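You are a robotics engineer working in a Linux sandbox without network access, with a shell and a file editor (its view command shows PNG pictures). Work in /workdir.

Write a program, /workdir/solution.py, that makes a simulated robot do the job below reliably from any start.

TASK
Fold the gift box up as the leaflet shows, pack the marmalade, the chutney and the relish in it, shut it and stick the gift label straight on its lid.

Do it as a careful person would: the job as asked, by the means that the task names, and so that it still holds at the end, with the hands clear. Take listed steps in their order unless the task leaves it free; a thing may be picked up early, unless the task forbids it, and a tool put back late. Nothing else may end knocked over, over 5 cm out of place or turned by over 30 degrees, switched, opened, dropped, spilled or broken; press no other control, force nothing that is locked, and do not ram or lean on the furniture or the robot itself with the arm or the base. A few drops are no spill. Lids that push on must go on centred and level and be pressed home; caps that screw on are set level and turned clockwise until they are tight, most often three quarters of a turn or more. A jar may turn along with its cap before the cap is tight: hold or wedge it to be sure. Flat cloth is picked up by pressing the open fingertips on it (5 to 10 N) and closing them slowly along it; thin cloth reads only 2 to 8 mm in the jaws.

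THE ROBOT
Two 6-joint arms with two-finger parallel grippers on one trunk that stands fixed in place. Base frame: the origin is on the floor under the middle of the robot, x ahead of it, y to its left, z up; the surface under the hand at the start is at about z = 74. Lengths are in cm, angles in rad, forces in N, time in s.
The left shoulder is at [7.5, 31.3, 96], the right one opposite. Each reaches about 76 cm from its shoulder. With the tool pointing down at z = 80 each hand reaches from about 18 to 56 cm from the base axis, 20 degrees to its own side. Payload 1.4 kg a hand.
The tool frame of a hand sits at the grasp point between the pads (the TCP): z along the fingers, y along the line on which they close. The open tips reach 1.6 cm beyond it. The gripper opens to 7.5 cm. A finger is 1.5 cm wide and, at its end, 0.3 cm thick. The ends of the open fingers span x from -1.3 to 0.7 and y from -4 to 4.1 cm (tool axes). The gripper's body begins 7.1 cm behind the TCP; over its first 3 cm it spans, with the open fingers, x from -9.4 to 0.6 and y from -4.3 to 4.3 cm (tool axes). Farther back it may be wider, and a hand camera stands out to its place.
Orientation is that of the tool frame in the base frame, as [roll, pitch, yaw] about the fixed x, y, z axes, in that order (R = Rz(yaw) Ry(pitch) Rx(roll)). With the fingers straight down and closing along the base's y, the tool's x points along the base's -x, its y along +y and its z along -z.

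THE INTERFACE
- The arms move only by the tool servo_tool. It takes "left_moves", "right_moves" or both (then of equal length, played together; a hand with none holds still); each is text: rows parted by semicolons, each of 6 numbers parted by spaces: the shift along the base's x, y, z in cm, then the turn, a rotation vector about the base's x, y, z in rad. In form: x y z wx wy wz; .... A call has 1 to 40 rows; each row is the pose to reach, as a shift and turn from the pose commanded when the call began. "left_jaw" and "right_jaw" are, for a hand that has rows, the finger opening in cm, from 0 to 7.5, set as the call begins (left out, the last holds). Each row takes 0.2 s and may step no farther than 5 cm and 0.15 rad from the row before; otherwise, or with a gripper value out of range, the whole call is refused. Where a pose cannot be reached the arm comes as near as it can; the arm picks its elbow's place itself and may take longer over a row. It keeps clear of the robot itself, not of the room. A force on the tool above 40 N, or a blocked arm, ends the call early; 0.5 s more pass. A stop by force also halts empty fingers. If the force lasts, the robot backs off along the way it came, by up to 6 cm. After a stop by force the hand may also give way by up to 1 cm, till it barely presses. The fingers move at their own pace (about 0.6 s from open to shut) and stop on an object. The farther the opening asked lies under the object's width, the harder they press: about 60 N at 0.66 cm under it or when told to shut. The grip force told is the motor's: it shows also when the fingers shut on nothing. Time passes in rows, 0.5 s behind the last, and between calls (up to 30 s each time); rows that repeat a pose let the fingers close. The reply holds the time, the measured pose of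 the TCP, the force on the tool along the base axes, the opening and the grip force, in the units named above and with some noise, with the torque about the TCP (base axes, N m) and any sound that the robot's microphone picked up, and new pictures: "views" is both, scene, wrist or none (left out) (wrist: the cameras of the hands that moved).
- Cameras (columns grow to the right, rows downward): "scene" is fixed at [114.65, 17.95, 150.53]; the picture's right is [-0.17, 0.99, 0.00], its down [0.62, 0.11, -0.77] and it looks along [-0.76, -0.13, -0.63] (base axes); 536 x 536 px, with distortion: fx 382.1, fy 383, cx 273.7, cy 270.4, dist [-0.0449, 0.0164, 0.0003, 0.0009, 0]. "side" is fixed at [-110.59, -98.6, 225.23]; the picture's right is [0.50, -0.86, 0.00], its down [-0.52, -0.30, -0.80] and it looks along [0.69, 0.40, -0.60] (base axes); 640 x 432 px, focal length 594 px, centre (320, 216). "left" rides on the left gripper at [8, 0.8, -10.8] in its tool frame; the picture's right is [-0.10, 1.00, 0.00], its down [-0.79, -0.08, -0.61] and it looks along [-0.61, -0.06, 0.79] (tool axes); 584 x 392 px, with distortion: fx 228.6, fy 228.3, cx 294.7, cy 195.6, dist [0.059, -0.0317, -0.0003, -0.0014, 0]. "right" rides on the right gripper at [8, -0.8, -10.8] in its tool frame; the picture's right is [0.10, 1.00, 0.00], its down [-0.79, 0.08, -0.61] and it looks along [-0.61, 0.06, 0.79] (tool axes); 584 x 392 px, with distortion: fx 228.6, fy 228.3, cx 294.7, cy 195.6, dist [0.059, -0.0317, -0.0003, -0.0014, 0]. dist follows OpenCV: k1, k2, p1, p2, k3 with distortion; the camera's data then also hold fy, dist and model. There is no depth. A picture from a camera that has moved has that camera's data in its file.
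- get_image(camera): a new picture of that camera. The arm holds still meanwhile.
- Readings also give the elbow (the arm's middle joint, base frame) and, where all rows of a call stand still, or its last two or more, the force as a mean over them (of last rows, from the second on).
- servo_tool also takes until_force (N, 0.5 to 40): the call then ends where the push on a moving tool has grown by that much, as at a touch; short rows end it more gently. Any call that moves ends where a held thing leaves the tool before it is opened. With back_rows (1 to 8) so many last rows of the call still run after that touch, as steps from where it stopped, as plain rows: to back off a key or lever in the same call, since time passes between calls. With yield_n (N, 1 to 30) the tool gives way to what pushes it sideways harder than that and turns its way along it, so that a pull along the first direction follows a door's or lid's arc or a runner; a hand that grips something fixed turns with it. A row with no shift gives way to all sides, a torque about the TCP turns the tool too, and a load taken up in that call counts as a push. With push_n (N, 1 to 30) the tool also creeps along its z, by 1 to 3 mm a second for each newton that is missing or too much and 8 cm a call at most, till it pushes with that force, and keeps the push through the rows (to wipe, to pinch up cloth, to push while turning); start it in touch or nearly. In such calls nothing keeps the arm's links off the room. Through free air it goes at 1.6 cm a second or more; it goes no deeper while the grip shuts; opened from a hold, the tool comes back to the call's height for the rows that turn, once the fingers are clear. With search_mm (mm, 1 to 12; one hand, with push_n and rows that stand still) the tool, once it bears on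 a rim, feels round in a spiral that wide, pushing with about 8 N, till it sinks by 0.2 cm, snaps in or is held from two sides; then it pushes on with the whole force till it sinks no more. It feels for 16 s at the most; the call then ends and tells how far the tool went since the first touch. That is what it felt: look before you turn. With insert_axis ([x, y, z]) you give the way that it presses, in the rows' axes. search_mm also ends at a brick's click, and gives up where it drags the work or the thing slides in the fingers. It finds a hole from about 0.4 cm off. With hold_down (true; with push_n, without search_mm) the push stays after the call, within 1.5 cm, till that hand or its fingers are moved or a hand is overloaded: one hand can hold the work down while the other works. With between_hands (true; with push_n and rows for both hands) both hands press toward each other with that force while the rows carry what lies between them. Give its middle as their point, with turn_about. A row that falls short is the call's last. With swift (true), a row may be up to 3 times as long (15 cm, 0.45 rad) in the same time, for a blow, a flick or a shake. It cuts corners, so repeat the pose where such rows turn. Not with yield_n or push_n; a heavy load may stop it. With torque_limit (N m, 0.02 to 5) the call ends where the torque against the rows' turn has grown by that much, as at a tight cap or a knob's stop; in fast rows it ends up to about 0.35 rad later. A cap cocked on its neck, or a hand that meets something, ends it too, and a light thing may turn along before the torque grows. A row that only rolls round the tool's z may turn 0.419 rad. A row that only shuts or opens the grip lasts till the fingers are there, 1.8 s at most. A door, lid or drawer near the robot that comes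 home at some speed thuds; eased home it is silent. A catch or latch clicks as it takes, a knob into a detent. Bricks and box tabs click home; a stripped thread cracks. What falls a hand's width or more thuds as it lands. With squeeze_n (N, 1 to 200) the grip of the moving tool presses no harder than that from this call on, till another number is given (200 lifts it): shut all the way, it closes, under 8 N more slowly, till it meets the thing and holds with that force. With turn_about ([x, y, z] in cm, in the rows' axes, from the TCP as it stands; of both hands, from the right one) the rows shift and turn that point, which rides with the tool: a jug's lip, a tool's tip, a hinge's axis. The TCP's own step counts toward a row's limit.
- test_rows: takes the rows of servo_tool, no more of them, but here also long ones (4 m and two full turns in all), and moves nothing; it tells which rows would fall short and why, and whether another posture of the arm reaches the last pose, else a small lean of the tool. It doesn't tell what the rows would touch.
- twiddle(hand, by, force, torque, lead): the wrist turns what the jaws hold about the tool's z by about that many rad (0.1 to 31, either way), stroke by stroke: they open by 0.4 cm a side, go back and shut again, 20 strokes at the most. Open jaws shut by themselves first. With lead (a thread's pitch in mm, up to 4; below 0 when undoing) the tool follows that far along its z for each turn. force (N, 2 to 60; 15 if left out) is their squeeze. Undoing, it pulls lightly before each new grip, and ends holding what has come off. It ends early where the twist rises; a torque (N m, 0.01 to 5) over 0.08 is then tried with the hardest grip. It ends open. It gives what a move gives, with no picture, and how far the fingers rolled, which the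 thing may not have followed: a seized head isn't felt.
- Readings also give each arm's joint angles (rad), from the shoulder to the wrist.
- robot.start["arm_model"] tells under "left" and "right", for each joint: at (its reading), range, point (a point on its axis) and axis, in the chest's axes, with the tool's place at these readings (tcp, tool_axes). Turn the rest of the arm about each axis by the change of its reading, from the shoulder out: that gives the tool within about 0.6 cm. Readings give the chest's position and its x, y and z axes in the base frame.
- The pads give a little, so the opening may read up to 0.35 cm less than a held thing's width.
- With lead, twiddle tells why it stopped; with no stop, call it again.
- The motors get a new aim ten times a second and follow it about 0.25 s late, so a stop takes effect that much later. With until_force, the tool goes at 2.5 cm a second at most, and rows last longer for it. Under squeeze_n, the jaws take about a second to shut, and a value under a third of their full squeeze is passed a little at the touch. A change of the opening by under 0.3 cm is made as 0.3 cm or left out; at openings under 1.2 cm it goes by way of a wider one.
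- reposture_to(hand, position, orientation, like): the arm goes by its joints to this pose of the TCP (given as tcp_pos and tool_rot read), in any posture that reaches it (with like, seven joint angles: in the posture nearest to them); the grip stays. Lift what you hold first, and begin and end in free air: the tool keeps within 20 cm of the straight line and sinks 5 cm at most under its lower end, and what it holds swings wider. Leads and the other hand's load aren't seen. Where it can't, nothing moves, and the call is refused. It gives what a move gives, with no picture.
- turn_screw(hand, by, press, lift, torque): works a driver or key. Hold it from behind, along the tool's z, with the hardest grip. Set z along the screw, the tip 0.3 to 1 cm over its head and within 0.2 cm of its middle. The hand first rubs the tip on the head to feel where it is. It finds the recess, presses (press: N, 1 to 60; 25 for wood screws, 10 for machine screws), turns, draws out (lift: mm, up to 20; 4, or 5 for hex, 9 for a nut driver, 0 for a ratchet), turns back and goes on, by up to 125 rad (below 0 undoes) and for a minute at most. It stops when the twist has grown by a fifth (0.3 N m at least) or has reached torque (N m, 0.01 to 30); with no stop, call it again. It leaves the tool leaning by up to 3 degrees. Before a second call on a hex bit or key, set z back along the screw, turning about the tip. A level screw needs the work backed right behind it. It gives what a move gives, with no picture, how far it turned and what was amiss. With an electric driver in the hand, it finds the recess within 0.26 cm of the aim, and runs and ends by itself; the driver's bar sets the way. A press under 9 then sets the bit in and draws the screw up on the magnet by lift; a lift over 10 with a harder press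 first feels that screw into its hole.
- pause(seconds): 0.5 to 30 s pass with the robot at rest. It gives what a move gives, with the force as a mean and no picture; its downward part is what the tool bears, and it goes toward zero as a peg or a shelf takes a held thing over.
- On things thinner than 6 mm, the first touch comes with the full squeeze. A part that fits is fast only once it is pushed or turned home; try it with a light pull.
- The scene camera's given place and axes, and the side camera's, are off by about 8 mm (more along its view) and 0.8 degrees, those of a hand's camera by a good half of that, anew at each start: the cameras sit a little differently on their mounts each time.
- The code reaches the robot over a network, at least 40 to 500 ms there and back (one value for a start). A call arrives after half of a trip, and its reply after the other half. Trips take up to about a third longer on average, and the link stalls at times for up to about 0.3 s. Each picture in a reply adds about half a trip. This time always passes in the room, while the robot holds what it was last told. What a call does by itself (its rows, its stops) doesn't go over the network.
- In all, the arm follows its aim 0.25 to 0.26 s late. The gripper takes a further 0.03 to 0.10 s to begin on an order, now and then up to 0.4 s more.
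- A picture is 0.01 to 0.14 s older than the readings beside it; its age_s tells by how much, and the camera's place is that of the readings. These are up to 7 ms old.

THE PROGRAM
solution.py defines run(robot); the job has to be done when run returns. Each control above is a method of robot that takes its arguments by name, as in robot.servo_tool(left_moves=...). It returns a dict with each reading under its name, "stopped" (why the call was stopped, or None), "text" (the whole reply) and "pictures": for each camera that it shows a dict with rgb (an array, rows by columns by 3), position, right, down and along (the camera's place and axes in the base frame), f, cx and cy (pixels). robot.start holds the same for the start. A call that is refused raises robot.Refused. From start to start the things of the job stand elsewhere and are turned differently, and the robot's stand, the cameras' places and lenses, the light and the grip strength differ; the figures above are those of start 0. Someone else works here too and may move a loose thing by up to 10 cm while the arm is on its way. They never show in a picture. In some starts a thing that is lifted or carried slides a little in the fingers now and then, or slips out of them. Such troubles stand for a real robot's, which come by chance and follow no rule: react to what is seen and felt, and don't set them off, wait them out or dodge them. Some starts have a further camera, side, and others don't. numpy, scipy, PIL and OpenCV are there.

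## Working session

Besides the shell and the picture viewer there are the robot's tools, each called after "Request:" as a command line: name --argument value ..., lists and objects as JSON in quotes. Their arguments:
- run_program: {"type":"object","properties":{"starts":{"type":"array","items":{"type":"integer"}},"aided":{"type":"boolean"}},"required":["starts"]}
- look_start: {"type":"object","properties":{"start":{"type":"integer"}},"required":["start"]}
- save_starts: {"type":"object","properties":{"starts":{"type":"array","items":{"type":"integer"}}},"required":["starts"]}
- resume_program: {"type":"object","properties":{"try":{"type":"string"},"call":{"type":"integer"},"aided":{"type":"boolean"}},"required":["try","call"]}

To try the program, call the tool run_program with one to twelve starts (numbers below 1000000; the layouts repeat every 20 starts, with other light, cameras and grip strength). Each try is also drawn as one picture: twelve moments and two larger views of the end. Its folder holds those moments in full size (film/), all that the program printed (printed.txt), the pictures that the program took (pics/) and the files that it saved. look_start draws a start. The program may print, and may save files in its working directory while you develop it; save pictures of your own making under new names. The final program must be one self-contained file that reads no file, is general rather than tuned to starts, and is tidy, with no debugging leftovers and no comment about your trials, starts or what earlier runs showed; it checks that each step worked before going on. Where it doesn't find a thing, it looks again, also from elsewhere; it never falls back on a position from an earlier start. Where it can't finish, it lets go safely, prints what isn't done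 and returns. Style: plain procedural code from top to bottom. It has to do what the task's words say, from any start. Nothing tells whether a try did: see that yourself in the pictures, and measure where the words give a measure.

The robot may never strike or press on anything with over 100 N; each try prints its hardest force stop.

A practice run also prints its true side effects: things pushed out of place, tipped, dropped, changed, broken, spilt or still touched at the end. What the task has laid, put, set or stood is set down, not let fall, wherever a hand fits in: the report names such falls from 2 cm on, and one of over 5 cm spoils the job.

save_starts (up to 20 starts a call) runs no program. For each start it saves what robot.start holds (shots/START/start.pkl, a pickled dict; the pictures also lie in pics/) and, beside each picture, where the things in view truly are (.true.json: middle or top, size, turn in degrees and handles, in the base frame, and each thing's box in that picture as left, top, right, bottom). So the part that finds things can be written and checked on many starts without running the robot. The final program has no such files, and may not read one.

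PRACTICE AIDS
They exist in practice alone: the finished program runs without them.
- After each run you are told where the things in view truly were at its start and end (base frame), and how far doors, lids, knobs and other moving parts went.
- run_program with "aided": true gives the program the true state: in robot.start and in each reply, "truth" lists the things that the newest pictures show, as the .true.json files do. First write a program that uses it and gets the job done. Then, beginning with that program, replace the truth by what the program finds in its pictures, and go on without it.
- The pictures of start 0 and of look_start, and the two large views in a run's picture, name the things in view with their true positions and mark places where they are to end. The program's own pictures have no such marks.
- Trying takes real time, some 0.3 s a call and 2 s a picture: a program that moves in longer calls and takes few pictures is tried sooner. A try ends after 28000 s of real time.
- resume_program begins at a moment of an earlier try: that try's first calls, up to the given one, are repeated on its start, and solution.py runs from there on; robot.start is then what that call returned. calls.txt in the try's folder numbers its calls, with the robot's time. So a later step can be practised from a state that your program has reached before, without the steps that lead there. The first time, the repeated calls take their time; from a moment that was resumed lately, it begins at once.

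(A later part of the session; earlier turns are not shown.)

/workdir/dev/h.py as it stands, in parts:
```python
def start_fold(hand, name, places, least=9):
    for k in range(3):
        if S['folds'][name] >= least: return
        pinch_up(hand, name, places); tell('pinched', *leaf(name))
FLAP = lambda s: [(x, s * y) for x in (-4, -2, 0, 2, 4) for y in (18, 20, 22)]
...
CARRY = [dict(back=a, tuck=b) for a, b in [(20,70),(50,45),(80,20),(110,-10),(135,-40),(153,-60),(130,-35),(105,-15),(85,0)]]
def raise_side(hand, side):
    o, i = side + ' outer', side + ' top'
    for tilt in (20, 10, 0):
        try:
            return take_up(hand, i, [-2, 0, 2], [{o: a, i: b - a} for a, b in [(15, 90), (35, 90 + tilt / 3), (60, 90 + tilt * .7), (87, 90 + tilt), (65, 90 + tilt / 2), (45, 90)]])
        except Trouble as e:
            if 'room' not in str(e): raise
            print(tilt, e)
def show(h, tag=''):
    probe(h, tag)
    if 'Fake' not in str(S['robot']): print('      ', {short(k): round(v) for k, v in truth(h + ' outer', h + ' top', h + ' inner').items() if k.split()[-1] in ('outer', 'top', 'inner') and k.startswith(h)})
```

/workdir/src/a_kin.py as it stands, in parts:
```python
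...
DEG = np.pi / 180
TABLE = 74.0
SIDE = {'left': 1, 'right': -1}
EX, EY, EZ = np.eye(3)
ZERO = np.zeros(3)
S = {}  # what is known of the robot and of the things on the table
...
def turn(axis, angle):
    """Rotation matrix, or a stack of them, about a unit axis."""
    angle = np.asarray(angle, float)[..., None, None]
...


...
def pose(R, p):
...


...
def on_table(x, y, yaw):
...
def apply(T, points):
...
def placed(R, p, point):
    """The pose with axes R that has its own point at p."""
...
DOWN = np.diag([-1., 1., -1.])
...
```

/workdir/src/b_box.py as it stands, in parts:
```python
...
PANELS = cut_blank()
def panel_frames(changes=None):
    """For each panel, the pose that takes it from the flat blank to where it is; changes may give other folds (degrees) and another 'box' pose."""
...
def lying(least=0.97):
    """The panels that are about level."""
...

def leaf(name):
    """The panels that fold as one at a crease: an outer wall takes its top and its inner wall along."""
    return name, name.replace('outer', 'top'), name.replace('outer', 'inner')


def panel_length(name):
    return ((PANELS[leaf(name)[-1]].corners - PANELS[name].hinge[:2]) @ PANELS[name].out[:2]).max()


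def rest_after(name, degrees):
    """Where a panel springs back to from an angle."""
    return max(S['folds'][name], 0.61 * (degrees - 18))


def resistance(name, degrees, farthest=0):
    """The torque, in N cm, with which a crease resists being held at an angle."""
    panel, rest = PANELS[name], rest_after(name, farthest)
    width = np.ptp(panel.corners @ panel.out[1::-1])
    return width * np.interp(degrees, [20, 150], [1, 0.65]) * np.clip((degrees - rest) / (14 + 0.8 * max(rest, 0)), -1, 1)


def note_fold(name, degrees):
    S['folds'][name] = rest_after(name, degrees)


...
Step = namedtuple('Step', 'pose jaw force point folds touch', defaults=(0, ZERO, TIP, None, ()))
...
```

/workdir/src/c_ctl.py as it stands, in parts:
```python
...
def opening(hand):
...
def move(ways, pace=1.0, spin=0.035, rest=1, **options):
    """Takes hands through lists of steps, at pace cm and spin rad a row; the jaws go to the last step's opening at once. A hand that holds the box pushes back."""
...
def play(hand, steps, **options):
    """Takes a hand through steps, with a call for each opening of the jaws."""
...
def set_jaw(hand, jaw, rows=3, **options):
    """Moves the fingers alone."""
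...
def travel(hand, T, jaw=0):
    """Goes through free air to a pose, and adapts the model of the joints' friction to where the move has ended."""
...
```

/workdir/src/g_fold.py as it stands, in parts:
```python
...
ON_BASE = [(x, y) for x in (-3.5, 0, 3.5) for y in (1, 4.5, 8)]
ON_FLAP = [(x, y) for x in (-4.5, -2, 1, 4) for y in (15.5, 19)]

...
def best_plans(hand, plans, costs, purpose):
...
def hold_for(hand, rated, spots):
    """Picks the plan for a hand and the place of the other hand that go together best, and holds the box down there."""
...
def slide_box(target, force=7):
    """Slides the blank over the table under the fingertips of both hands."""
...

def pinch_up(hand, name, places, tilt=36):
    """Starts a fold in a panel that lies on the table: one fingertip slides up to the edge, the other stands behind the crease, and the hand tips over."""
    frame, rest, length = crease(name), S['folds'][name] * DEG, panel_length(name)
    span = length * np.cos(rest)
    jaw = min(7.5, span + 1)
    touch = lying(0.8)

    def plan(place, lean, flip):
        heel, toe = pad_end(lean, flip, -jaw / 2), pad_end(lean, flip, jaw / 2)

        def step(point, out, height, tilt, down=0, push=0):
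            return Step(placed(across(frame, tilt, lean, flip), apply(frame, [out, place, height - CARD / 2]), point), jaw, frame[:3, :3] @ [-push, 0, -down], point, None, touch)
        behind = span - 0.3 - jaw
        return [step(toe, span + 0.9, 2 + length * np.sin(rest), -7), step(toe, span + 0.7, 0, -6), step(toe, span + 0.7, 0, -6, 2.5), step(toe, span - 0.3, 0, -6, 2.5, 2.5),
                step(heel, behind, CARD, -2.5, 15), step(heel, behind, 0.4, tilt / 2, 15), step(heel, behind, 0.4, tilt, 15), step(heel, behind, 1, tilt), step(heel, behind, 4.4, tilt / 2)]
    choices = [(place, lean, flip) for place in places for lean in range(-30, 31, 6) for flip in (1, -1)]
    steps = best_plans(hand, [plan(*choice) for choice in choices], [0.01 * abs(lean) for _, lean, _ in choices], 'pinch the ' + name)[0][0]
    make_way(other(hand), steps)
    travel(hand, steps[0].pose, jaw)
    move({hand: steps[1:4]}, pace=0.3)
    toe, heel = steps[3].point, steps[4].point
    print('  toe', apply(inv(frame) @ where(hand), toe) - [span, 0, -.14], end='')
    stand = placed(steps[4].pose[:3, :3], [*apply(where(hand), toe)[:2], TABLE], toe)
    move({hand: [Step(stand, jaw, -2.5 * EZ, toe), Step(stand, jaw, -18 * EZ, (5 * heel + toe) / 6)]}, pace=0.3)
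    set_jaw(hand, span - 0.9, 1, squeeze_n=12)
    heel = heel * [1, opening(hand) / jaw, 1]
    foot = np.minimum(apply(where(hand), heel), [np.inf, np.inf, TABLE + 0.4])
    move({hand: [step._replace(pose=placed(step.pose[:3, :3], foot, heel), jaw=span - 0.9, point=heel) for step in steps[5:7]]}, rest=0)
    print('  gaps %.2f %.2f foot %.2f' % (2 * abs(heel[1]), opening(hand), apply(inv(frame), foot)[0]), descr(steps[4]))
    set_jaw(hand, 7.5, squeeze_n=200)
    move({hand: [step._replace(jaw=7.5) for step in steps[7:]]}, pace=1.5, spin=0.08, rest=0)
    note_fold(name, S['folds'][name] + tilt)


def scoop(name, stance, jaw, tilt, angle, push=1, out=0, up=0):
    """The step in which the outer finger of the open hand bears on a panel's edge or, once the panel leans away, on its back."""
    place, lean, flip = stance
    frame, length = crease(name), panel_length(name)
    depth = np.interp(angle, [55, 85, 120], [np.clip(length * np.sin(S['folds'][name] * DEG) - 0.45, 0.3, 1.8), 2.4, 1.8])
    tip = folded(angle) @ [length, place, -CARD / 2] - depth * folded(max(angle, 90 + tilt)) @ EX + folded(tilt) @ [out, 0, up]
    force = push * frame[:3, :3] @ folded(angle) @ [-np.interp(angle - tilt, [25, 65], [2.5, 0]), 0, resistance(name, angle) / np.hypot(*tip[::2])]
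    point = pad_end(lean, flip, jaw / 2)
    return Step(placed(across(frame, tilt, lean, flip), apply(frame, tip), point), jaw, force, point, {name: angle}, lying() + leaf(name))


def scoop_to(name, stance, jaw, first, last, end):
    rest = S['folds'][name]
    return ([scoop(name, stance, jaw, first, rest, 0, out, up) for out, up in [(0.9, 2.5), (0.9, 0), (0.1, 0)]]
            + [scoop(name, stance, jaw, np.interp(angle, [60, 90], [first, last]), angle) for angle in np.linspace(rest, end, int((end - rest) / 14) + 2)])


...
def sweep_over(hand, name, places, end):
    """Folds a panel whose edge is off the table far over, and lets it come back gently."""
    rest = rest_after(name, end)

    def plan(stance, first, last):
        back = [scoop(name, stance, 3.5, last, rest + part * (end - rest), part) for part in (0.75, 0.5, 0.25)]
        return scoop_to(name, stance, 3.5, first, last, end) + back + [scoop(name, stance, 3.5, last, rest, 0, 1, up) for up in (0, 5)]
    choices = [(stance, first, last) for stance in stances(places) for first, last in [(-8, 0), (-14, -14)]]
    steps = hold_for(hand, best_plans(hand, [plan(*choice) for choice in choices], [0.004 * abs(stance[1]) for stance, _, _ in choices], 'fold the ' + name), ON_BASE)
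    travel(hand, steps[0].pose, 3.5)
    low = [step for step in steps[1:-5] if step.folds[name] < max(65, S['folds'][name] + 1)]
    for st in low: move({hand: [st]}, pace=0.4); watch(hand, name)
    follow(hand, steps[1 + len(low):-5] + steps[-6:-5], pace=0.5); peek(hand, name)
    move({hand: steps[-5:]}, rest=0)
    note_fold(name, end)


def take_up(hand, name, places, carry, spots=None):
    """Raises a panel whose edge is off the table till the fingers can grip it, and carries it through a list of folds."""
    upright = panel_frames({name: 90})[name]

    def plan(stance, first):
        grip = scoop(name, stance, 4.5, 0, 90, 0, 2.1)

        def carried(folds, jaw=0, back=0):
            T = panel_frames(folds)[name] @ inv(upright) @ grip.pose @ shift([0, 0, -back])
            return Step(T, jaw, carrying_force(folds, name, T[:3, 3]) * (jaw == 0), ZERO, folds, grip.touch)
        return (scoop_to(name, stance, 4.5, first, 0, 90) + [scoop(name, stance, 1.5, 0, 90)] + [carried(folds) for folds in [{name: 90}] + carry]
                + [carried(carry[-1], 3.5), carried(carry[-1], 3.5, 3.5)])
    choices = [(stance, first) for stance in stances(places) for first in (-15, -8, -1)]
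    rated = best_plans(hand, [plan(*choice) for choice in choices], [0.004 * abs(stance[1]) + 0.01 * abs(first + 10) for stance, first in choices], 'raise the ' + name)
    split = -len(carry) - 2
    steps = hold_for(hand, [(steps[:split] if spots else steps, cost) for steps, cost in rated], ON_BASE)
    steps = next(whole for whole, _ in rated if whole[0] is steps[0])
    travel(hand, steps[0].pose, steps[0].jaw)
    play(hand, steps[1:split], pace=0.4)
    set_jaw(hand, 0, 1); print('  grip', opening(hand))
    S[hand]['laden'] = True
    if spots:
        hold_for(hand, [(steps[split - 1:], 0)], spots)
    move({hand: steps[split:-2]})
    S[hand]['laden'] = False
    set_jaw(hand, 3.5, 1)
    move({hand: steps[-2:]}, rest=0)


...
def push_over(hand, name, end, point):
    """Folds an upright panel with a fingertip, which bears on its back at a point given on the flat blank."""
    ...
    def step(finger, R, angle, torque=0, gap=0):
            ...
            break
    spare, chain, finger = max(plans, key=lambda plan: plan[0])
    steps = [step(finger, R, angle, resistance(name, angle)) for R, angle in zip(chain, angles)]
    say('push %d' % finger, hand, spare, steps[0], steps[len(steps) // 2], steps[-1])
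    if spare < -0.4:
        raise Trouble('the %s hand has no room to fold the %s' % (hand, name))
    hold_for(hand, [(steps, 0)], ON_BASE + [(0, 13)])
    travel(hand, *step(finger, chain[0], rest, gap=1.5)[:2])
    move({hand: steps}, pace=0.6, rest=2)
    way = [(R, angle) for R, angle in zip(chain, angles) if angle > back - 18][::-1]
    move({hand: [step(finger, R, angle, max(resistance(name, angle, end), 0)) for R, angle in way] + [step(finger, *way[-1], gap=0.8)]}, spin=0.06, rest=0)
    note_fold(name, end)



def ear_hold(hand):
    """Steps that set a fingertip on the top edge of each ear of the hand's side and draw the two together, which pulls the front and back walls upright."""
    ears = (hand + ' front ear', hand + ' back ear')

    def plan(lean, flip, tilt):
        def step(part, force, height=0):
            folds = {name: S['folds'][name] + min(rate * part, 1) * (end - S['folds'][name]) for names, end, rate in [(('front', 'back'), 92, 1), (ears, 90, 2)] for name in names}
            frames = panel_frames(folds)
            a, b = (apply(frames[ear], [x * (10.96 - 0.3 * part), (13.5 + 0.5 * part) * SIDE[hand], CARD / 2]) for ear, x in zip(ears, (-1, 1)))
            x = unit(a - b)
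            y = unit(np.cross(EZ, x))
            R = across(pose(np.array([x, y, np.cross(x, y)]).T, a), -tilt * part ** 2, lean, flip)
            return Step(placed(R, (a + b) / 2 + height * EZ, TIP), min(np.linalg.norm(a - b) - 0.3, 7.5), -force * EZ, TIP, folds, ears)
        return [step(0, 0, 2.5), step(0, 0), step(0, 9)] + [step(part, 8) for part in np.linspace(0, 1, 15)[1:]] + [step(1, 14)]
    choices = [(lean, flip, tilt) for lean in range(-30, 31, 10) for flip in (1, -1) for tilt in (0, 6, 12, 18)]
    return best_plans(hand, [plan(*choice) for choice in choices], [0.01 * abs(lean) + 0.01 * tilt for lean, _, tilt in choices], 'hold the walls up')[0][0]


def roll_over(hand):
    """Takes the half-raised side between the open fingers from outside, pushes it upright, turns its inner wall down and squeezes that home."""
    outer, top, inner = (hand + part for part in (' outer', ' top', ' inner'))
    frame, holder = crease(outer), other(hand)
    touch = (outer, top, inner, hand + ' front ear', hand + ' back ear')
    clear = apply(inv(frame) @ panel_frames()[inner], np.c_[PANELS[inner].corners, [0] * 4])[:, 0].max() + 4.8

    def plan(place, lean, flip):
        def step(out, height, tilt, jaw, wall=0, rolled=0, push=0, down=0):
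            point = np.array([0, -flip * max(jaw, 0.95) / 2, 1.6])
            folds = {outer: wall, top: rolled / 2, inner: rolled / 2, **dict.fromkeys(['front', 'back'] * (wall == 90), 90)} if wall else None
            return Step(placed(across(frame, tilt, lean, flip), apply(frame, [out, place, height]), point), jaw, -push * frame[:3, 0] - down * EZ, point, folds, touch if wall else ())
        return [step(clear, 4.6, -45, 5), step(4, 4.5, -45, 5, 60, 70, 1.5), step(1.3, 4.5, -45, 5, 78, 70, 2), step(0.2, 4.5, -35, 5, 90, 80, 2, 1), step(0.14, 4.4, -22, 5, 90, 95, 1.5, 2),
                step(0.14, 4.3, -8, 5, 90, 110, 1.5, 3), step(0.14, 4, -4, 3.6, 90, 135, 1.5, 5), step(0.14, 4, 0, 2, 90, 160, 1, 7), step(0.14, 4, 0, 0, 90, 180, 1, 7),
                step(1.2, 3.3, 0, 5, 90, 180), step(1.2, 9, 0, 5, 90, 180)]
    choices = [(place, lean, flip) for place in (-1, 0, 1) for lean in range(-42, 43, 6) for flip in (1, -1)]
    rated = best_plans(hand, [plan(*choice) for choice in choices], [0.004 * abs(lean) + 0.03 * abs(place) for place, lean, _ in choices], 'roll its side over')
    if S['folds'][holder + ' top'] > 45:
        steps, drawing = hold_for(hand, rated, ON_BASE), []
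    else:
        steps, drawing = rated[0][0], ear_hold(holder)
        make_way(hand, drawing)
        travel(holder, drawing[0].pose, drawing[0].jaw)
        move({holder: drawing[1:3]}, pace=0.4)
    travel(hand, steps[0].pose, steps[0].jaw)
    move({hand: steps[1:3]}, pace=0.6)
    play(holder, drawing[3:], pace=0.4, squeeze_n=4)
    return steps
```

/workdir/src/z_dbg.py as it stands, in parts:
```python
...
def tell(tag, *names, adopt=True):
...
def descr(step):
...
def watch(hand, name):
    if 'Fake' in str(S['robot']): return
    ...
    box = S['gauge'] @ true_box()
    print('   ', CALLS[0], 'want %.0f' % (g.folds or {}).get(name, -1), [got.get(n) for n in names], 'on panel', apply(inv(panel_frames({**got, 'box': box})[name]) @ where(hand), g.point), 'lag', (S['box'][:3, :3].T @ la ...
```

Request:
resume_program --try "067_start9" --call 180 --aided true

```text
start 9: the program ran to its end; ended at 625 s after 98 calls; force stops 0; side effects: jam box is still touched; picture: runs/068_start9/film.png
truly, at the start (base frame, cm): gift box middle [35.3, 2.1, 74.1], turned -79.0 degrees; marmalade middle [43.5, 27.5, 76.7], turned 24.0 degrees; gift box inside top [35.7, 2.2, 74.3], turned -79.0 degrees; chutney middle [39.0, 34.4, 76.7], turned 33.0 degrees; relish middle [34.5, 41.2, 76.7], turned 42.0 degrees; gift label middle [41.8, -32.0, 81.5], turned -110.0 degrees; gift box front wall middle [26.6, 0.3, 74.1], turned to 0.0 degrees (shut 90.0, open 0.0); gift box right front ear middle [29.1, -11.4, 74.1], turned to -0.0 degrees (shut 90.0, open 0.0); gift box right outer wall middle [37.9, -10.8, 74.1], turned to -0.0 degrees (shut 90.0, open 0.0); gift box left front ear middle [24.3, 12.1, 74.1], turned to -0.0 degrees (shut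 90.0, open 0.0); gift box right wall top middle [38.6, -14.3, 74.1], turned to 0.0 degrees (shut 90.0, open 0.0); gift box left inner wall middle [31.3, 21.9, 74.1], turned to 0.0 degrees (shut 90.0, open 0.0); gift box left outer wall middle [32.7, 14.9, 74.1], turned to -0.0 degrees (shut 90.0, open 0.0); gift box back wall middle [44.0, 3.8, 74.1], turned to -0.0 degrees (shut 90.0, open 0.0); gift box left wall top middle [32.0, 18.4, 74.1], turned to 0.0 degrees (shut 90.0, open 0.0); gift box right inner wall middle [39.3, -17.7, 74.1], turned to 0.0 degrees (shut 90.0, open 0.0)
truly, at the end (base frame, cm): gift box middle [39.0, -2.6, 74.1], turned -85.0 degrees; marmalade middle [44.6, 28.2, 76.7], turned 28.0 degrees; gift box inside top [39.4, -2.6, 74.3], turned -85.0 degrees; chutney middle [39.7, 34.8, 76.7], turned 37.0 degrees; relish middle [34.8, 41.3, 76.7], turned 46.0 degrees; gift label middle [41.8, -32.1, 81.5], turned -110.0 degrees; gift box front wall middle [32.4, -3.2, 77.2], turned to 73.2 degrees (shut 90.0, open 0.0); gift box back wall middle [46.8, -2.0, 76.6], turned to 48.8 degrees (shut 90.0, open 0.0); gift box right back ear middle [45.7, -12.1, 78.1], turned to 78.3 degrees (shut 90.0, open 0.0); gift box right outer wall middle [40.1, -15.7, 74.1], turned to -0.0 degrees (shut 90.0, open 0.0); gift box right front ear middle [33.8, -15.1, 77.2], turned to 6.2 degrees (shut 90.0, open 0.0); gift box left front ear middle [34.0, 6.8, 77.9], turned to 82.8 degrees (shut 90.0, open 0.0); gift box left back ear middle [44.0, 7.8, 78.1], turned to 79.5 degrees (shut 90.0, open 0.0); gift box left outer wall middle [37.9, 10.4, 74.2], turned to 0.6 degrees (shut 90.0, open 0.0); gift box left wall top middle [37.6, 14.0, 74.2], turned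 to -0.6 degrees (shut 90.0, open 0.0); gift box left inner wall middle [37.3, 17.5, 74.2], turned to -0.6 degrees (shut 90.0, open 0.0)
truly, parts that move: gift box front wall turns from 90 (shut) to 0 (open) degrees: 0 at the start, 0 to 92.4 on the way, 73.2 at the end; gift box right front ear turns from 90 (shut) to 0 (open) degrees: -0 at the start, -1.1 to 15.7 on the way, 6.2 at the end; gift box right outer wall turns from 90 (shut) to 0 (open) degrees: -0 at the start, -0 to -0 on the way, -0 at the end; gift box left front ear turns from 90 (shut) to 0 (open) degrees: -0 at the start, -1.1 to 157.1 on the way, 82.8 at the end; gift box right wall top turns from 90 (shut) to 0 (open) degrees: 0 at the start, 0 to 0.4 on the way, 0.3 at the end; gift box left inner wall turns from 90 (shut) to 0 (open) degrees: 0 at the start, -1.1 to 9.4 on the way, -0.6 at the end; gift box left outer wall turns from 90 (shut) to 0 (open) degrees: -0 at the start, -0 to 11.9 on the way, 0.6 at the end; gift box back wall turns from 90 (shut) to 0 (open) degrees: -0 at the start, -0 to 69.6 on the way, 48.8 at the end
193 slid  box -0.2 1.4 3
201 pushed back=53 front=61(67) lfe=83 box 0.0 0.0 0
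212 pushed back=53 front=89(61) rfe=12(84) box 0.2 0.1 1
  push 0 r -0.02
219 pushed back=49(53) front=73(89) rbe=78(84) rfe=6(12) box 0.0 0.0 -0
  fold the left outer l 0.03
  tight: step 1 of 16 table#1 0.03
    230 want 0 [0.0] on panel [-0.13 24.23  0.21] lag [ 0.1 -0.2 -0.6] (0.5 22.4 0.1 z+5-1-7 x-8-1-5) 3.5
    232 want 0 [0.0] on panel [-0.14 24.12  0.23] lag [ 0.1 -0.9 -0.5] (0.5 21.6 0.3 z+5-1-7 x-8-1-5) 3.5
    234 want 0 [0.0] on panel [-0.17 23.98  0.22] lag [ 0.2 -0.8 -0.5] (0.5 21.5 0.3 z+5-1-7 x-8-1-5) 3.5
    236 want 13 [5.0] on panel [-0.16 23.19  1.34] lag [ 0.2 -0.2  0.1] (0.5 21.2 3.2 z+5-1-7 x-8-1-5) 3.5
    238 want 25 [11.9] on panel [-0.19 23.02  2.53] lag [ 0.2 -0.3  0.2] (0.5 20.3 6.0 z+5-1-7 x-8-1-5) 3.5
    240 want 38 [1.1] on panel [ 0.5  19.83  8.08] lag [-0.5  0.8 -0.4] (0.5 18.8 8.5 z+5-1-7 x-8-1-5) 3.5
    242 want 50 [1.1] on panel [ 0.23 18.01 10.09] lag [-0.2  0.6 -0.2] (0.5 16.7 10.6 z+5-1-7 x-8-1-5) 3.5
    244 want 63 [1.1] on panel [ 0.29 15.49 11.35] lag [-0.3  0.7 -0.3] (0.5 14.2 11.7 z+5-1-7 x-8-1-5) 3.5
248 top lag 0.7 lo=1 box 0.0 0.0 0
253 swept lo=1(43) lt=-1 box 0.0 0.0 0
    257 want 1 [1.0] on panel [-0.   24.18 -0.  ] lag [ 0.  -0.1 -0.4] (0.5 22.4 0.4 z+5-1-7 x-8-1-5) 3.5
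    259 want 1 [1.0] on panel [-0.03 24.08  0.01] lag [ 0.  -0.8 -0.3] (0.5 21.6 0.5 z+5-1-7 x-8-1-5) 3.5
    261 want 1 [1.0] on panel [-0.07 23.91  0.01] lag [ 0.1 -0.8 -0.3] (0.5 21.5 0.5 z+5-1-7 x-8-1-5) 3.5
    263 want 14 [5.3] on panel [-0.07 23.19  1.5 ] lag [ 0.1 -0.2  0.1] (0.5 21.1 3.4 z+5-1-7 x-8-1-5) 3.5
    265 want 26 [0.6] on panel [-0.03 21.34  5.62] lag [-0.1  0.6 -0.2] (0.5 20.2 6.1 z+5-1-7 x-8-1-5) 3.5
    267 want 38 [0.6] on panel [ 0.14 19.48  8.37] lag [-0.3  1.  -0.4] (0.5 18.7 8.6 z+5-1-7 x-8-1-5) 3.5
    269 want 51 [0.6] on panel [ 0.24 17.71 10.48] lag [-0.4  0.7 -0.4] (0.5 16.7 10.7 z+5-1-7 x-8-1-5) 3.5
    271 want 63 [0.6] on panel [ 0.15 15.3  11.44] lag [-0.3  0.7 -0.3] (0.5 14.2 11.7 z+5-1-7 x-8-1-5) 3.5
275 top lag 0.2 lo=1 box 0.0 0.0 -0
278 swept li=-1 lo=1(43) lt=-1 box 0.0 0.0 -0
```

```bash
cd /workdir && python3 - <<'E'
s=open('src/b_box.py').read()
s=s.replace('''an outer wall takes its top and its inner wall along."""
    return name, name.replace('outer', 'top'), name.replace('outer', 'inner')''','''the narrow top of a side takes the inner wall along."""
    return name, name.replace('top', 'inner')''')
open('src/b_box.py','w').write(s)
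s=open('src/g_fold.py').read()
s=s.replace("""[-np.interp(angle - tilt, [25, 65], [2.5, 0]), 0,""","""[-np.interp(angle - tilt, [30, 70], [np.interp(S['folds'][name], [3, 9], [6, 2.5]), 0]), 0,""")
s=s.replace("""for out, up in [(0.9, 2.5), (0.9, 0), (0.1, 0)]]
""","""for out, up in [(0.9, 2.5), (0.9, 0)]] + [scoop(name, stance, jaw, first, rest, 1.4 * (rest < 4))]
""")
s=s.replace("""    for st in low: move({hand: [st]}, pace=0.4); watch(hand, name)
""","""    move({hand: low}, pace=0.4)
""")
s=s.replace("""    play(hand, steps[1:split], pace=0.4)
""","""    move({hand: steps[1:3]}, pace=0.4, rest=2); watch(hand, name)
    for st in steps[3:6]: move({hand: [st]}, pace=0.3); watch(hand, name)
    play(hand, steps[6:split], pace=0.4)
""")
s=s.replace("""    move({hand: steps}, pace=0.6, rest=2)
""","""    for k in range(0, len(steps), 3): move({hand: steps[k:k + 3]}, pace=0.6); watch(hand, name)
""")
open('src/g_fold.py','w').write(s)
s=open('src/z_dbg.py').read()
s=s.replace(", descr(g), g.jaw)",")")
open('src/z_dbg.py','w').write(s)
E
cat > dev/f1.py <<'E'
def job():
    push_over('right', 'right front ear', 155, (-8.3, -13.3)); tell('pushed', 'right front ear', 'front', 'back')
    raise_side('left', 'left'); tell('raised', 'left outer', 'left top', 'left inner')
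E
./go dev/f1.py 068_start9/c219 off | cut -c1-130 | tail -6
```

```text
  push 0 r 0.60 (-6.5 -13.3 2.4 z+4+2-8 x-2+9+1) (-2.7 -10.3 3.6 z+4+2-8 x-2+9+1) (-4.2 -6.3 3.1 z+1+2-9 x-2+9+2)
  hold l 0.58 (0.0 0.9 0.4 z+1-4-8 x-9+0-1) (-5.5 -13.2 2.7 z+4+2-8 x-2+9+1)
  raise the left top l 0.17 (0.6 21.8 -0.0 z+3-0-8 x-8-0-3) (0.6 14.2 4.9 z+3+0-8 x-8-0-3) (0.6 14.4 9.5 z+3-0-8 x-8-0-3)
  hold r 0.21 (0.1 -0.9 0.4 z+5+4-7 x-6-3-6) (0.6 21.8 -0.1 z+2-0-9 x-9-0-2)
  grip 0
```

Request:
resume_program --try "068_start9" --call 219 --aided true

```text
start 9: the program ran to its end; ended at 619 s after 41 calls; force stops 0; side effects: jam box is still touched; picture: runs/069_start9/film.png
truly, at the start (base frame, cm): gift box middle [35.3, 2.1, 74.1], turned -79.0 degrees; marmalade middle [43.5, 27.5, 76.7], turned 24.0 degrees; gift box inside top [35.7, 2.2, 74.3], turned -79.0 degrees; chutney middle [39.0, 34.4, 76.7], turned 33.0 degrees; relish middle [34.5, 41.2, 76.7], turned 42.0 degrees; gift label middle [41.8, -32.0, 81.5], turned -110.0 degrees; gift box front wall middle [26.6, 0.3, 74.1], turned to 0.0 degrees (shut 90.0, open 0.0); gift box right front ear middle [29.1, -11.4, 74.1], turned to -0.0 degrees (shut 90.0, open 0.0); gift box right outer wall middle [37.9, -10.8, 74.1], turned to -0.0 degrees (shut 90.0, open 0.0); gift box left front ear middle [24.3, 12.1, 74.1], turned to -0.0 degrees (shut 90.0, open 0.0); gift box right wall top middle [38.6, -14.3, 74.1], turned to 0.0 degrees (shut 90.0, open 0.0); gift box left inner wall middle [31.3, 21.9, 74.1], turned to 0.0 degrees (shut 90.0, open 0.0); gift box left outer wall middle [32.7, 14.9, 74.1], turned to -0.0 degrees (shut 90.0, open 0.0); gift box back wall middle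 [44.0, 3.8, 74.1], turned to -0.0 degrees (shut 90.0, open 0.0); gift box left wall top middle [32.0, 18.4, 74.1], turned to 0.0 degrees (shut 90.0, open 0.0); gift box right inner wall middle [39.3, -17.7, 74.1], turned to 0.0 degrees (shut 90.0, open 0.0)
truly, at the end (base frame, cm): gift box middle [39.2, -2.5, 74.1], turned -85.0 degrees; marmalade middle [44.6, 28.2, 76.7], turned 28.0 degrees; gift box inside top [39.6, -2.5, 74.3], turned -85.0 degrees; chutney middle [39.7, 34.8, 76.7], turned 37.0 degrees; relish middle [34.8, 41.3, 76.7], turned 46.0 degrees; gift label middle [41.8, -32.1, 81.5], turned -110.0 degrees; gift box front wall middle [32.0, -3.1, 77.0], turned to 61.7 degrees (shut 90.0, open 0.0); gift box back wall middle [46.9, -1.8, 76.6], turned to 49.2 degrees (shut 90.0, open 0.0); gift box right front ear middle [35.1, -12.7, 78.1], turned to 81.3 degrees (shut 90.0, open 0.0); gift box right back ear middle [45.8, -12.0, 78.1], turned to 78.4 degrees (shut 90.0, open 0.0); gift box right outer wall middle [40.3, -15.5, 74.2], turned to 0.0 degrees (shut 90.0, open 0.0); gift box left front ear middle [33.4, 6.9, 78.1], turned to 82.8 degrees (shut 90.0, open 0.0); gift box left back ear middle [44.1, 7.9, 78.1], turned to 79.5 degrees (shut 90.0, open 0.0); gift box left outer wall middle [38.0, 10.6, 74.2], turned to 0.7 degrees (shut 90.0, open 0.0); gift box left wall top middle [37.7, 14.1, 74.2], turned to -0.5 degrees (shut 90.0, open 0.0); gift box left lid wing middle [51.2, 9.7, 83.6], turned to -0.8 degrees (shut 90.0, open 0.0)
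truly, parts that move: gift box front wall turns from 90 (shut) to 0 (open) degrees: 0 at the start, 0 to 92.4 on the way, 61.7 at the end; gift box right front ear turns from 90 (shut) to 0 (open) degrees: -0 at the start, -1.1 to 149.9 on the way, 81.3 at the end; gift box right outer wall turns from 90 (shut) to 0 (open) degrees: -0 at the start, -0 to -0 on the way, 0 at the end; gift box left front ear turns from 90 (shut) to 0 (open) degrees: -0 at the start, -0 to 157.1 on the way, 82.8 at the end; gift box right wall top turns from 90 (shut) to 0 (open) degrees: 0 at the start, 0 to 0.4 on the way, 0.3 at the end; gift box left inner wall turns from 90 (shut) to 0 (open) degrees: 0 at the start, -0.4 to 9.9 on the way, -0.4 at the end; gift box left outer wall turns from 90 (shut) to 0 (open) degrees: -0 at the start, -0 to 0.7 on the way, 0.7 at the end; gift box back wall turns from 90 (shut) to 0 (open) degrees: -0 at the start, -0 to 56.1 on the way, 49.2 at the end
    223 want 39 [31.3, 76.7] on panel [ -8.43 -13.19  -0.28] lag [ 0.1 -0.   0. ]
    225 want 89 [87.4, 74.1] on panel [ -8.39 -13.3   -0.57] lag [-0.   0.1 -0. ]
    227 want 138 [134.8, 68.2] on panel [ -8.11 -13.88  -0.59] lag [-0.3 -0.2 -0.2]
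    229 want 155 [149.9, 61.8] on panel [ -7.91 -13.67  -0.63] lag [ 0.  -0.1 -0.1]
231 pushed back=49 front=62(73) rfe=81(84) box 0.0 0.0 0
    243 want 0 [-0.1, -0.0] on panel [-0.06 22.99  0.39] lag [-0.2  0.1 -0.6]
    245 want 0 [-0.1, -0.0] on panel [-0.08 23.07  0.39] lag [-0.2  0.  -0.6]
    247 want 13 [3.0, 0.0] on panel [-0.09 23.07  0.77] lag [-0.2 -0.1  0.2]
    249 want 26 [9.7, -0.0] on panel [-0.13 23.08  1.56] lag [-0.2 -0.3  0. ]
  grip 0.0
260 raised lo=1 lt=-0 box 0.2 0.1 -0
```

```bash
cd /workdir && python3 - <<'E'
s=open('src/g_fold.py').read()
s=s.replace("""[-np.interp(angle - tilt, [30, 70], [np.interp(S['folds'][name], [3, 9], [6, 2.5]), 0]), 0,""","""[-np.interp(angle - tilt, [25, 65], [2.5, 0]), 0,""")
s=s.replace("""for out, up in [(0.9, 2.5), (0.9, 0)]] + [scoop(name, stance, jaw, first, rest, 1.4 * (rest < 4))]
""","""for out, up in [(0.9, 2.5), (0.9, 0), (0.1, 0)]]
""")
s=s.replace("""    move({hand: steps[1:3]}, pace=0.4, rest=2); watch(hand, name)
    for st in steps[3:6]: move({hand: [st]}, pace=0.3); watch(hand, name)
    play(hand, steps[6:split], pace=0.4)
""","""    play(hand, steps[1:split], pace=0.4)
""")
s=s.replace("set_jaw(hand, span - 0.9, 1, squeeze_n=12)","set_jaw(hand, span, 1, squeeze_n=8)").replace("jaw=span - 0.9, point=heel","jaw=span, point=heel")
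s=s.replace("step(toe, span - 0.3, 0, -6, 2.5, 2.5)","step(toe, span - 0.3, 0, -6, 2, 3)").replace("step(toe, span + 0.7, 0, -6, 2.5)","step(toe, span + 0.7, 0, -6, 2)").replace("tilt / 2, 15), step(heel, behind, 0.4, tilt, 15)","tilt / 2, 18), step(heel, behind, 0.4, tilt, 18)")
s=s.replace("""    move({hand: [step._replace(pose=placed(step.pose[:3, :3], foot, heel), jaw=span, point=heel) for step in steps[5:7]]}, rest=0)
""","""    for step in steps[5:7]: move({hand: [step._replace(pose=placed(step.pose[:3, :3], foot, heel), jaw=span, point=heel)]}, rest=0); print(' gap', opening(hand), end=''); watch(hand, leaf(name)[1])
""")
open('src/g_fold.py','w').write(s)
E
cat > dev/f1.py <<'E'
def job():
    start_fold('left', 'left top', [-1, 0, 1])
    raise_side('left', 'left'); tell('raised', 'left outer', 'left top', 'left inner')
E
./go dev/f1.py 069_start9/c231 off | cut -c1-130 | tail -6
```

```text
  pinch the left top l -1.13 (0.6 20.2 0.6 z+3-1-9 x-9-0-3) (0.6 19.2 0.3 z+3-0-9 x-9-0-3) (0.6 18.3 2.8 z+3+5-7 x-9+2-2)
    step 6 (0.6 18.3 2.8 z+3+5-7 x-9+2-2) left back ear#36 -1.13
    step 6 (1.5 18.3 2.8 z+4+5-7 x-8+2-3) left back ear#33 -1.16
    step 6 (1.5 18.3 2.8 z+4+5-6 x-8+3-4) left front ear#43 -1.36
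TROUBLE the left hand has no room to pinch the left top
```

```bash
cd /workdir && cat > dev/f3.py <<'E'
def job():
    start_fold('left', 'left top', [-1, 0, 1]); start_fold('right', 'right top', [-1, 0, 1])
E
./go dev/f3.py 048_start9/c66 off | cut -c1-130 | grep pinch
```

```text
  pinch the left top l 0.33 (0.4 20.2 0.5 z-1-1-9 x-9+0+1) (0.4 19.1 0.2 z-1-0-9 x-9+0+1) (0.4 18.4 2.7 z-1+5-7 x-9-1+1)
  pinch the right top r 0.32 (1.0 -20.2 0.4 z+0+1-9 x-9+0+0) (1.0 -19.1 0.1 z+0+0-9 x-9+0+0) (1.0 -18.4 2.6 z+0-5-7 x-9+0-0)
```

Request:
resume_program --try "048_start9" --call 66 --aided true

```text
start 9: the program ran to its end; ended at 320 s after 73 calls; force stops 0; side effects: none; picture: runs/070_start9/film.png
truly, at the start (base frame, cm): gift box middle [35.3, 2.1, 74.1], turned -79.0 degrees; marmalade middle [43.5, 27.5, 76.7], turned 24.0 degrees; gift box inside top [35.7, 2.2, 74.3], turned -79.0 degrees; chutney middle [39.0, 34.4, 76.7], turned 33.0 degrees; relish middle [34.5, 41.2, 76.7], turned 42.0 degrees; gift label middle [41.8, -32.0, 81.5], turned -110.0 degrees; gift box front wall middle [26.6, 0.3, 74.1], turned to 0.0 degrees (shut 90.0, open 0.0); gift box right front ear middle [29.1, -11.4, 74.1], turned to -0.0 degrees (shut 90.0, open 0.0); gift box right outer wall middle [37.9, -10.8, 74.1], turned to -0.0 degrees (shut 90.0, open 0.0); gift box left front ear middle [24.3, 12.1, 74.1], turned to -0.0 degrees (shut 90.0, open 0.0); gift box right wall top middle [38.6, -14.3, 74.1], turned to 0.0 degrees (shut 90.0, open 0.0); gift box left inner wall middle [31.3, 21.9, 74.1], turned to 0.0 degrees (shut 90.0, open 0.0); gift box left outer wall middle [32.7, 14.9, 74.1], turned to -0.0 degrees (shut 90.0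, open 0.0); gift box back wall middle [44.0, 3.8, 74.1], turned to -0.0 degrees (shut 90.0, open 0.0); gift box left wall top middle [32.0, 18.4, 74.1], turned to 0.0 degrees (shut 90.0, open 0.0); gift box right inner wall middle [39.3, -17.7, 74.1], turned to 0.0 degrees (shut 90.0, open 0.0)
truly, at the end (base frame, cm): gift box middle [35.3, 0.4, 74.2], turned -69.0 degrees; marmalade middle [43.5, 27.5, 76.7], turned 24.0 degrees; gift box inside top [35.7, 0.6, 74.3], turned -69.0 degrees; chutney middle [39.0, 34.4, 76.7], turned 33.0 degrees; relish middle [34.5, 41.2, 76.7], turned 42.0 degrees; gift label middle [41.8, -32.0, 81.5], turned -110.0 degrees; gift box left inner wall middle [28.1, 19.2, 75.0], turned to 14.3 degrees (shut 90.0, open 0.0); gift box right inner wall middle [42.5, -18.5, 74.4], turned to -1.1 degrees (shut 90.0, open 0.0); gift box left wall top middle [29.4, 16.0, 74.2], turned to 0.3 degrees (shut 90.0, open 0.0); gift box right wall top middle [41.2, -15.2, 74.2], turned to 4.7 degrees (shut 90.0, open 0.0); gift box left outer wall middle [30.6, 12.7, 74.1], turned to -0.0 degrees (shut 90.0, open 0.0); gift box right outer wall middle [40.0, -11.8, 74.2], turned to -0.0 degrees (shut 90.0, open 0.0); gift box right back ear middle [47.8, -7.7, 74.2], turned to 0.1 degrees (shut 90.0, open 0.0); gift box left front ear middle [22.9, 8.5, 75.0], turned to 0.0 degrees (shut 90.0, open 0.0); gift box left back ear middle [39.2, 14.7, 74.2], turned to 0.0 degrees (shut 90.0, open 0.0); gift box right front ear middle [31.5, -13.9, 75.0], turned to 0.0 degrees (shut 90.0, open 0.0)
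truly, parts that move: gift box front wall turns from 90 (shut) to 0 (open) degrees: 0 at the start, 0 to 15 on the way, 15 at the end; gift box right front ear turns from 90 (shut) to 0 (open) degrees: -0 at the start, -0 to -0 on the way, 0 at the end; gift box right outer wall turns from 90 (shut) to 0 (open) degrees: -0 at the start, -1.2 to -0 on the way, -0 at the end; gift box left front ear turns from 90 (shut) to 0 (open) degrees: -0 at the start, -0 to -0 on the way, 0 at the end; gift box right wall top turns from 90 (shut) to 0 (open) degrees: 0 at the start, -0.1 to 24.1 on the way, 4.7 at the end; gift box left inner wall turns from 90 (shut) to 0 (open) degrees: 0 at the start, 0 to 39.9 on the way, 14.3 at the end; gift box left outer wall turns from 90 (shut) to 0 (open) degrees: -0 at the start, -0.1 to -0 on the way, -0 at the end; gift box back wall turns from 90 (shut) to 0 (open) degrees: -0 at the start, -0 to -0 on the way, -0 at the end
  toe [ 0.27 -1.03  0.19] gap 6.88    73 want -1 [11.1, 10.3] on panel [ 1.19 16.29  0.6 ] lag [-0.   0.2 -0.1]
 gap 6.76    75 want -1 [27.4, 14.3] on panel [ 1.17 16.21  0.9 ] lag [0.  0.5 0. ]
  gaps 7.20 6.76 foot 0.07 (0.4 19.1 0.2 z-1-0-9 x-9+0+1)
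78 pinched li=7(0) lt=0(11) box 0.1 -0.3 0
  toe [ 0.12 -0.98  0.26] gap 6.9    85 want -1 [21.9, 7.9] on panel [ 1.11 16.22  0.8 ] lag [ 0.   0.1 -0. ]
 gap 6.76    87 want -1 [35.7, 14.1] on panel [ 1.06 16.17  1.15] lag [0.1 0.4 0. ]
  gaps 7.24 6.76 foot -0.08 (0.4 19.1 0.2 z-1-0-9 x-9+0+1)
90 pinched li=12(7) lt=0(11) box -0.0 -0.1 0
  toe [-0.28 -1.01  0.22] gap 6.92    97 want -1 [28.0, 5.7] on panel [ 0.95 16.35  0.82] lag [ 0.   0.3 -0.1]
 gap 6.76    99 want -1 [39.9, 13.2] on panel [ 0.91 16.33  1.06] lag [0.1 0.5 0. ]
  gaps 7.28 6.76 foot -0.47 (0.4 19.1 0.2 z-1-0-9 x-9+0+1)
102 pinched li=14(12) lt=0(11) box 0.1 -0.5 0
  toe [0.46 1.05 0.15] gap 6.92    110 want -1 [0.1, 0.3] on panel [  1.17 -16.25   0.1 ] lag [-0.  -0.3 -0.1]
 gap 6.88    112 want -1 [0.1, 0.4] on panel [  1.28 -16.05   0.16] lag [-0.1 -0.5 -0.1]
  gaps 7.04 6.88 foot 0.44 (0.4 -19.1 0.2 z-1+0-9 x-9-0+1)
115 pinched ri=0 rt=0(11) box -0.0 -0.1 0
  toe [0.28 0.93 0.17] gap 6.9    122 want -1 [9.7, 9.9] on panel [  1.17 -15.99   0.33] lag [-0.1 -0.4 -0.1]
 gap 6.82    124 want -1 [14.7, 24.1] on panel [  1.21 -15.86   0.56] lag [-0.1 -0.6 -0. ]
  gaps 7.24 6.82 foot 0.11 (0.4 -19.2 0.2 z-2+0-9 x-9-0+2)
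127 pinched ri=-2(0) rt=5(11) box 0.0 0.0 0
  toe [0.52 1.08 0.18] gap 6.88    134 want -1 [-1.1, 2.0] on panel [  1.23 -16.39   0.19] lag [-0.1 -0.3 -0. ]
 gap 6.84    136 want -1 [-1.1, 2.7] on panel [  1.37 -16.16   0.05] lag [-0.2 -0.5 -0. ]
  gaps 7.00 6.84 foot 0.56 (0.4 -19.1 0.2 z-2+0-9 x-9-0+2)
139 pinched ri=-1 rt=5(14) box 0.1 0.2 0
```

```bash
cd /workdir
python3 - <<'E'
s=open('src/b_box.py').read()
a=s.index("def leaf"); b=s.index("def note_fold")
s=s[:a]+'''def panel_length(name):
    return ((PANELS[name].corners - PANELS[name].hinge[:2]) @ PANELS[name].out[:2]).max()


def rest_after(name, degrees):
    """Where a panel springs back to from an angle."""
    return max(S['folds'][name], 0.58 * (degrees - 14))


def resistance(name, degrees, farthest=0):
    """The torque, in N cm, with which a crease resists being held at an angle; it softens as it takes a set."""
    panel, rest = PANELS[name], rest_after(name, max(degrees, farthest))
    return np.ptp(panel.corners @ panel.out[1::-1]) * (np.interp(rest, [0, 27], [0.073, 0.0125]) * (degrees - rest) + 0.08 * np.sign(degrees - max(rest, farthest)))


'''+s[b:]
open('src/b_box.py','w').write(s)
s=open('src/g_fold.py').read()
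s=s.replace("lying() + leaf(name))","lying() + (name,))")
s=s.replace("set_jaw(hand, span, 1, squeeze_n=8)","set_jaw(hand, span - 0.6, 1, squeeze_n=10)").replace("step(toe, span - 0.3, 0, -6, 2, 3)","step(toe, span - 0.3, 0, -6, 2, 3.3)")
s=s.replace("""    for step in steps[5:7]: move({hand: [step._replace(pose=placed(step.pose[:3, :3], foot, heel), jaw=span, point=heel)]}, rest=0); print(' gap', opening(hand), end=''); watch(hand, leaf(name)[1])
""","""    move({hand: [step._replace(pose=placed(step.pose[:3, :3], foot, heel), jaw=span - 0.6, point=heel) for step in steps[5:7]]}, rest=0)
""").replace("places, tilt=36):","places):").replace("    jaw = min(7.5, span + 1)\n","    jaw, tilt = min(7.5, span + 1), 37 - S['folds'][name]\n")
s=s.replace("""    for k in range(0, len(steps), 3): move({hand: steps[k:k + 3]}, pace=0.6); watch(hand, name)
""","""    move({hand: steps}, pace=0.6, rest=2)
""").replace(", descr(steps[4]))",")")
s=s.replace('''

def ear_hold''','''
def raise_side(hand):
    """Slips a finger under the front edge of a side's inner wall and swings the whole side up, without bending it any further."""
    outer, inner, s = hand + ' outer', hand + ' inner', SIDE[hand]
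    jaw, end = 5.5, 86

    def plan(tilt, yaw):
        R = S['box'][:3, :3] @ turn(EZ, -s * yaw * DEG) @ turn(EY, -tilt * DEG) @ turn(EZ, s * np.pi / 2) @ DOWN

        def step(angle, bend=0, ahead=0.6, up=0):
            folds = {outer: angle, inner: S['folds'][inner] + bend}
            edge = apply(panel_frames(folds)[inner], [-5.15, s * np.interp(angle, [0, 60], [22, 21]), 0])
            point = np.array([0.6, -np.sign(R[2, 1]) * jaw / 2, 1.6 - np.interp(angle, [20, 60], [under / -R[2, 2], 2.4])])
            return Step(placed(R, edge + S['box'][:3, :3] @ [ahead, 0, up], point), jaw, ZERO, point, folds, (inner,))
        return ([step(start, 0, -2, 3), step(start, 0, -2), step(start)] + [step(angle, 16) for angle in np.linspace(start + 5, end, 7)]
                + [step(angle, 8) for angle in (70, 55)] + [step(38), step(36, 0, -3)])
    start, under = S['folds'][outer], min(apply(panel_frames()[inner], [0, s * 22, 0])[2] - TABLE - 0.35, 1.5)
    choices = [(tilt, yaw) for tilt in (42, 47, 52) for yaw in range(-24, 25, 8)]
    steps = hold_for(hand, best_plans(hand, [plan(*choice) for choice in choices], [0.01 * abs(yaw) - 0.02 * tilt for tilt, yaw in choices], 'raise its side'), ON_BASE)
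    travel(hand, steps[0].pose, jaw)
    for k in range(1, 10, 2): move({hand: steps[k:k + 2]}, pace=0.5); watch(hand, inner)
    move({hand: steps[11:]}, pace=0.5)
    note_fold(outer, end)


def ear_hold''')
a=s.index("        return [step(clear, 4.6"); b=s.index("    choices = [(place, lean, flip) for place in (-1, 0, 1) for lean in range(-42")
s=s[:a]+"""        return [step(clear, 5.2, -45, 4.4), step(5.5, 5, -45, 4.4, 60, 25, 1), step(2.8, 5, -45, 4.4, 82, 25, 1.5), step(0.9, 5.1, -42, 4.4, 90, 50, 3, 2), step(0.5, 5, -25, 4.4, 90, 85, 2.5, 2),
                step(0.4, 4.6, -10, 4.4, 90, 110, 2, 3), step(0.4, 3.6, -4, 3.6, 90, 140, 1.5, 5), step(0.3, 3, 0, 2.2, 90, 160, 1, 5), step(0.14, 3, 0, 0, 90, 180, 1, 3),
                step(1.2, 3, 0, 5, 90, 180), step(1.2, 9, 0, 5, 90, 180)]
"""+s[b:]
s=s.replace("[:, 0].max() + 4.8","[:, 0].max() + 3.5")
open('src/g_fold.py','w').write(s)
s=open('dev/h.py').read()
a=s.index("def raise_side"); b=s.index("def show")
s=(s[:a]+s[b:]).replace("*leaf(name)","name")
s=s.replace("if S['folds'][name] >= least: return","if S['folds'][name] + ('inner' in name) * S['folds'][name.replace('inner', 'top')] >= least: return")
open('dev/h.py','w').write(s)
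E
cat > dev/f1.py <<'E'
def job():
    start_fold('left', 'left inner', [-1, 0, 1]); start_fold('right', 'right inner', [-1, 0, 1])
    sweep_over('left', 'front', [-6, -3, 3], 148); tell('swept', 'front')
    take_up('left', 'tuck', [0, 3, 5.5], CARRY, ON_FLAP); S['folds'].update(back=69, tuck=-10); tell('scooped', 'back', 'lid', 'tuck', 'front')
    slide_box(on_table(39, -3, 0)); S['folds'].update(back=52); tell('slid', 'back', 'front')
    for h, s in SIDE.items():
        for n, x in [(h + ' front ear', -8.3), (h + ' back ear', 8.3)]:
            for k in range(3):
                if S['folds'][n] < 74: push_over(h, n, 155, (x, s * 13.3)); tell('pushed', n, 'front', 'back')
    raise_side('left'); tell('raised', 'left outer', 'left top', 'left inner')
E
sed -i 's/for y in (15.5, 19)\]/for y in (14.5, 15.7)]/' src/g_fold.py
./go dev/f1.py 048_start9/c66 off | cut -c1-130 | tail -6
```

```text
  push 0 l 0.36 (7.8 13.1 1.6 z-2-6-6 x-9+1+2) (4.4 10.3 4.3 z+3-5-7 x-9-3-1) (5.7 6.2 3.3 z+3-4-8 x-8-3-2)
  hold r 0.54 (0.0 -0.8 0.4 z+2+5-7 x-9+1-2) (7.0 13.2 2.3 z+0-7-6 x-9-2+2)
  push 0 r 0.60 (-6.8 -13.2 2.4 z+4+2-8 x-3+8+1) (-2.4 -10.4 3.3 z+4+2-8 x-3+8+1) (-4.0 -6.3 3.0 z+0+2-9 x-2+8+2)
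  hold l 0.52 (0.0 0.9 0.4 z+1-4-8 x-9-0-1) (-5.6 -13.2 2.6 z+4+2-8 x-3+8+1)
  push -1 r -9.00 (10.1 -12.0 2.0 z-2+5-7 x-4+6+5) (6.6 -9.2 5.3 z+2+4-8 x-5+7+2) (7.6 -5.2 5.0 z+4+4-7 x-5+7+1)
TROUBLE the right hand has no room to fold the right back ear
```

```bash
cd /workdir && sed -i 's/on_table(39, -3, 0)/on_table(38.5, -3.5, 1.5 * DEG)/' dev/f1.py && ./go dev/f1.py 048_start9/c66
```

```text
(no output)
```

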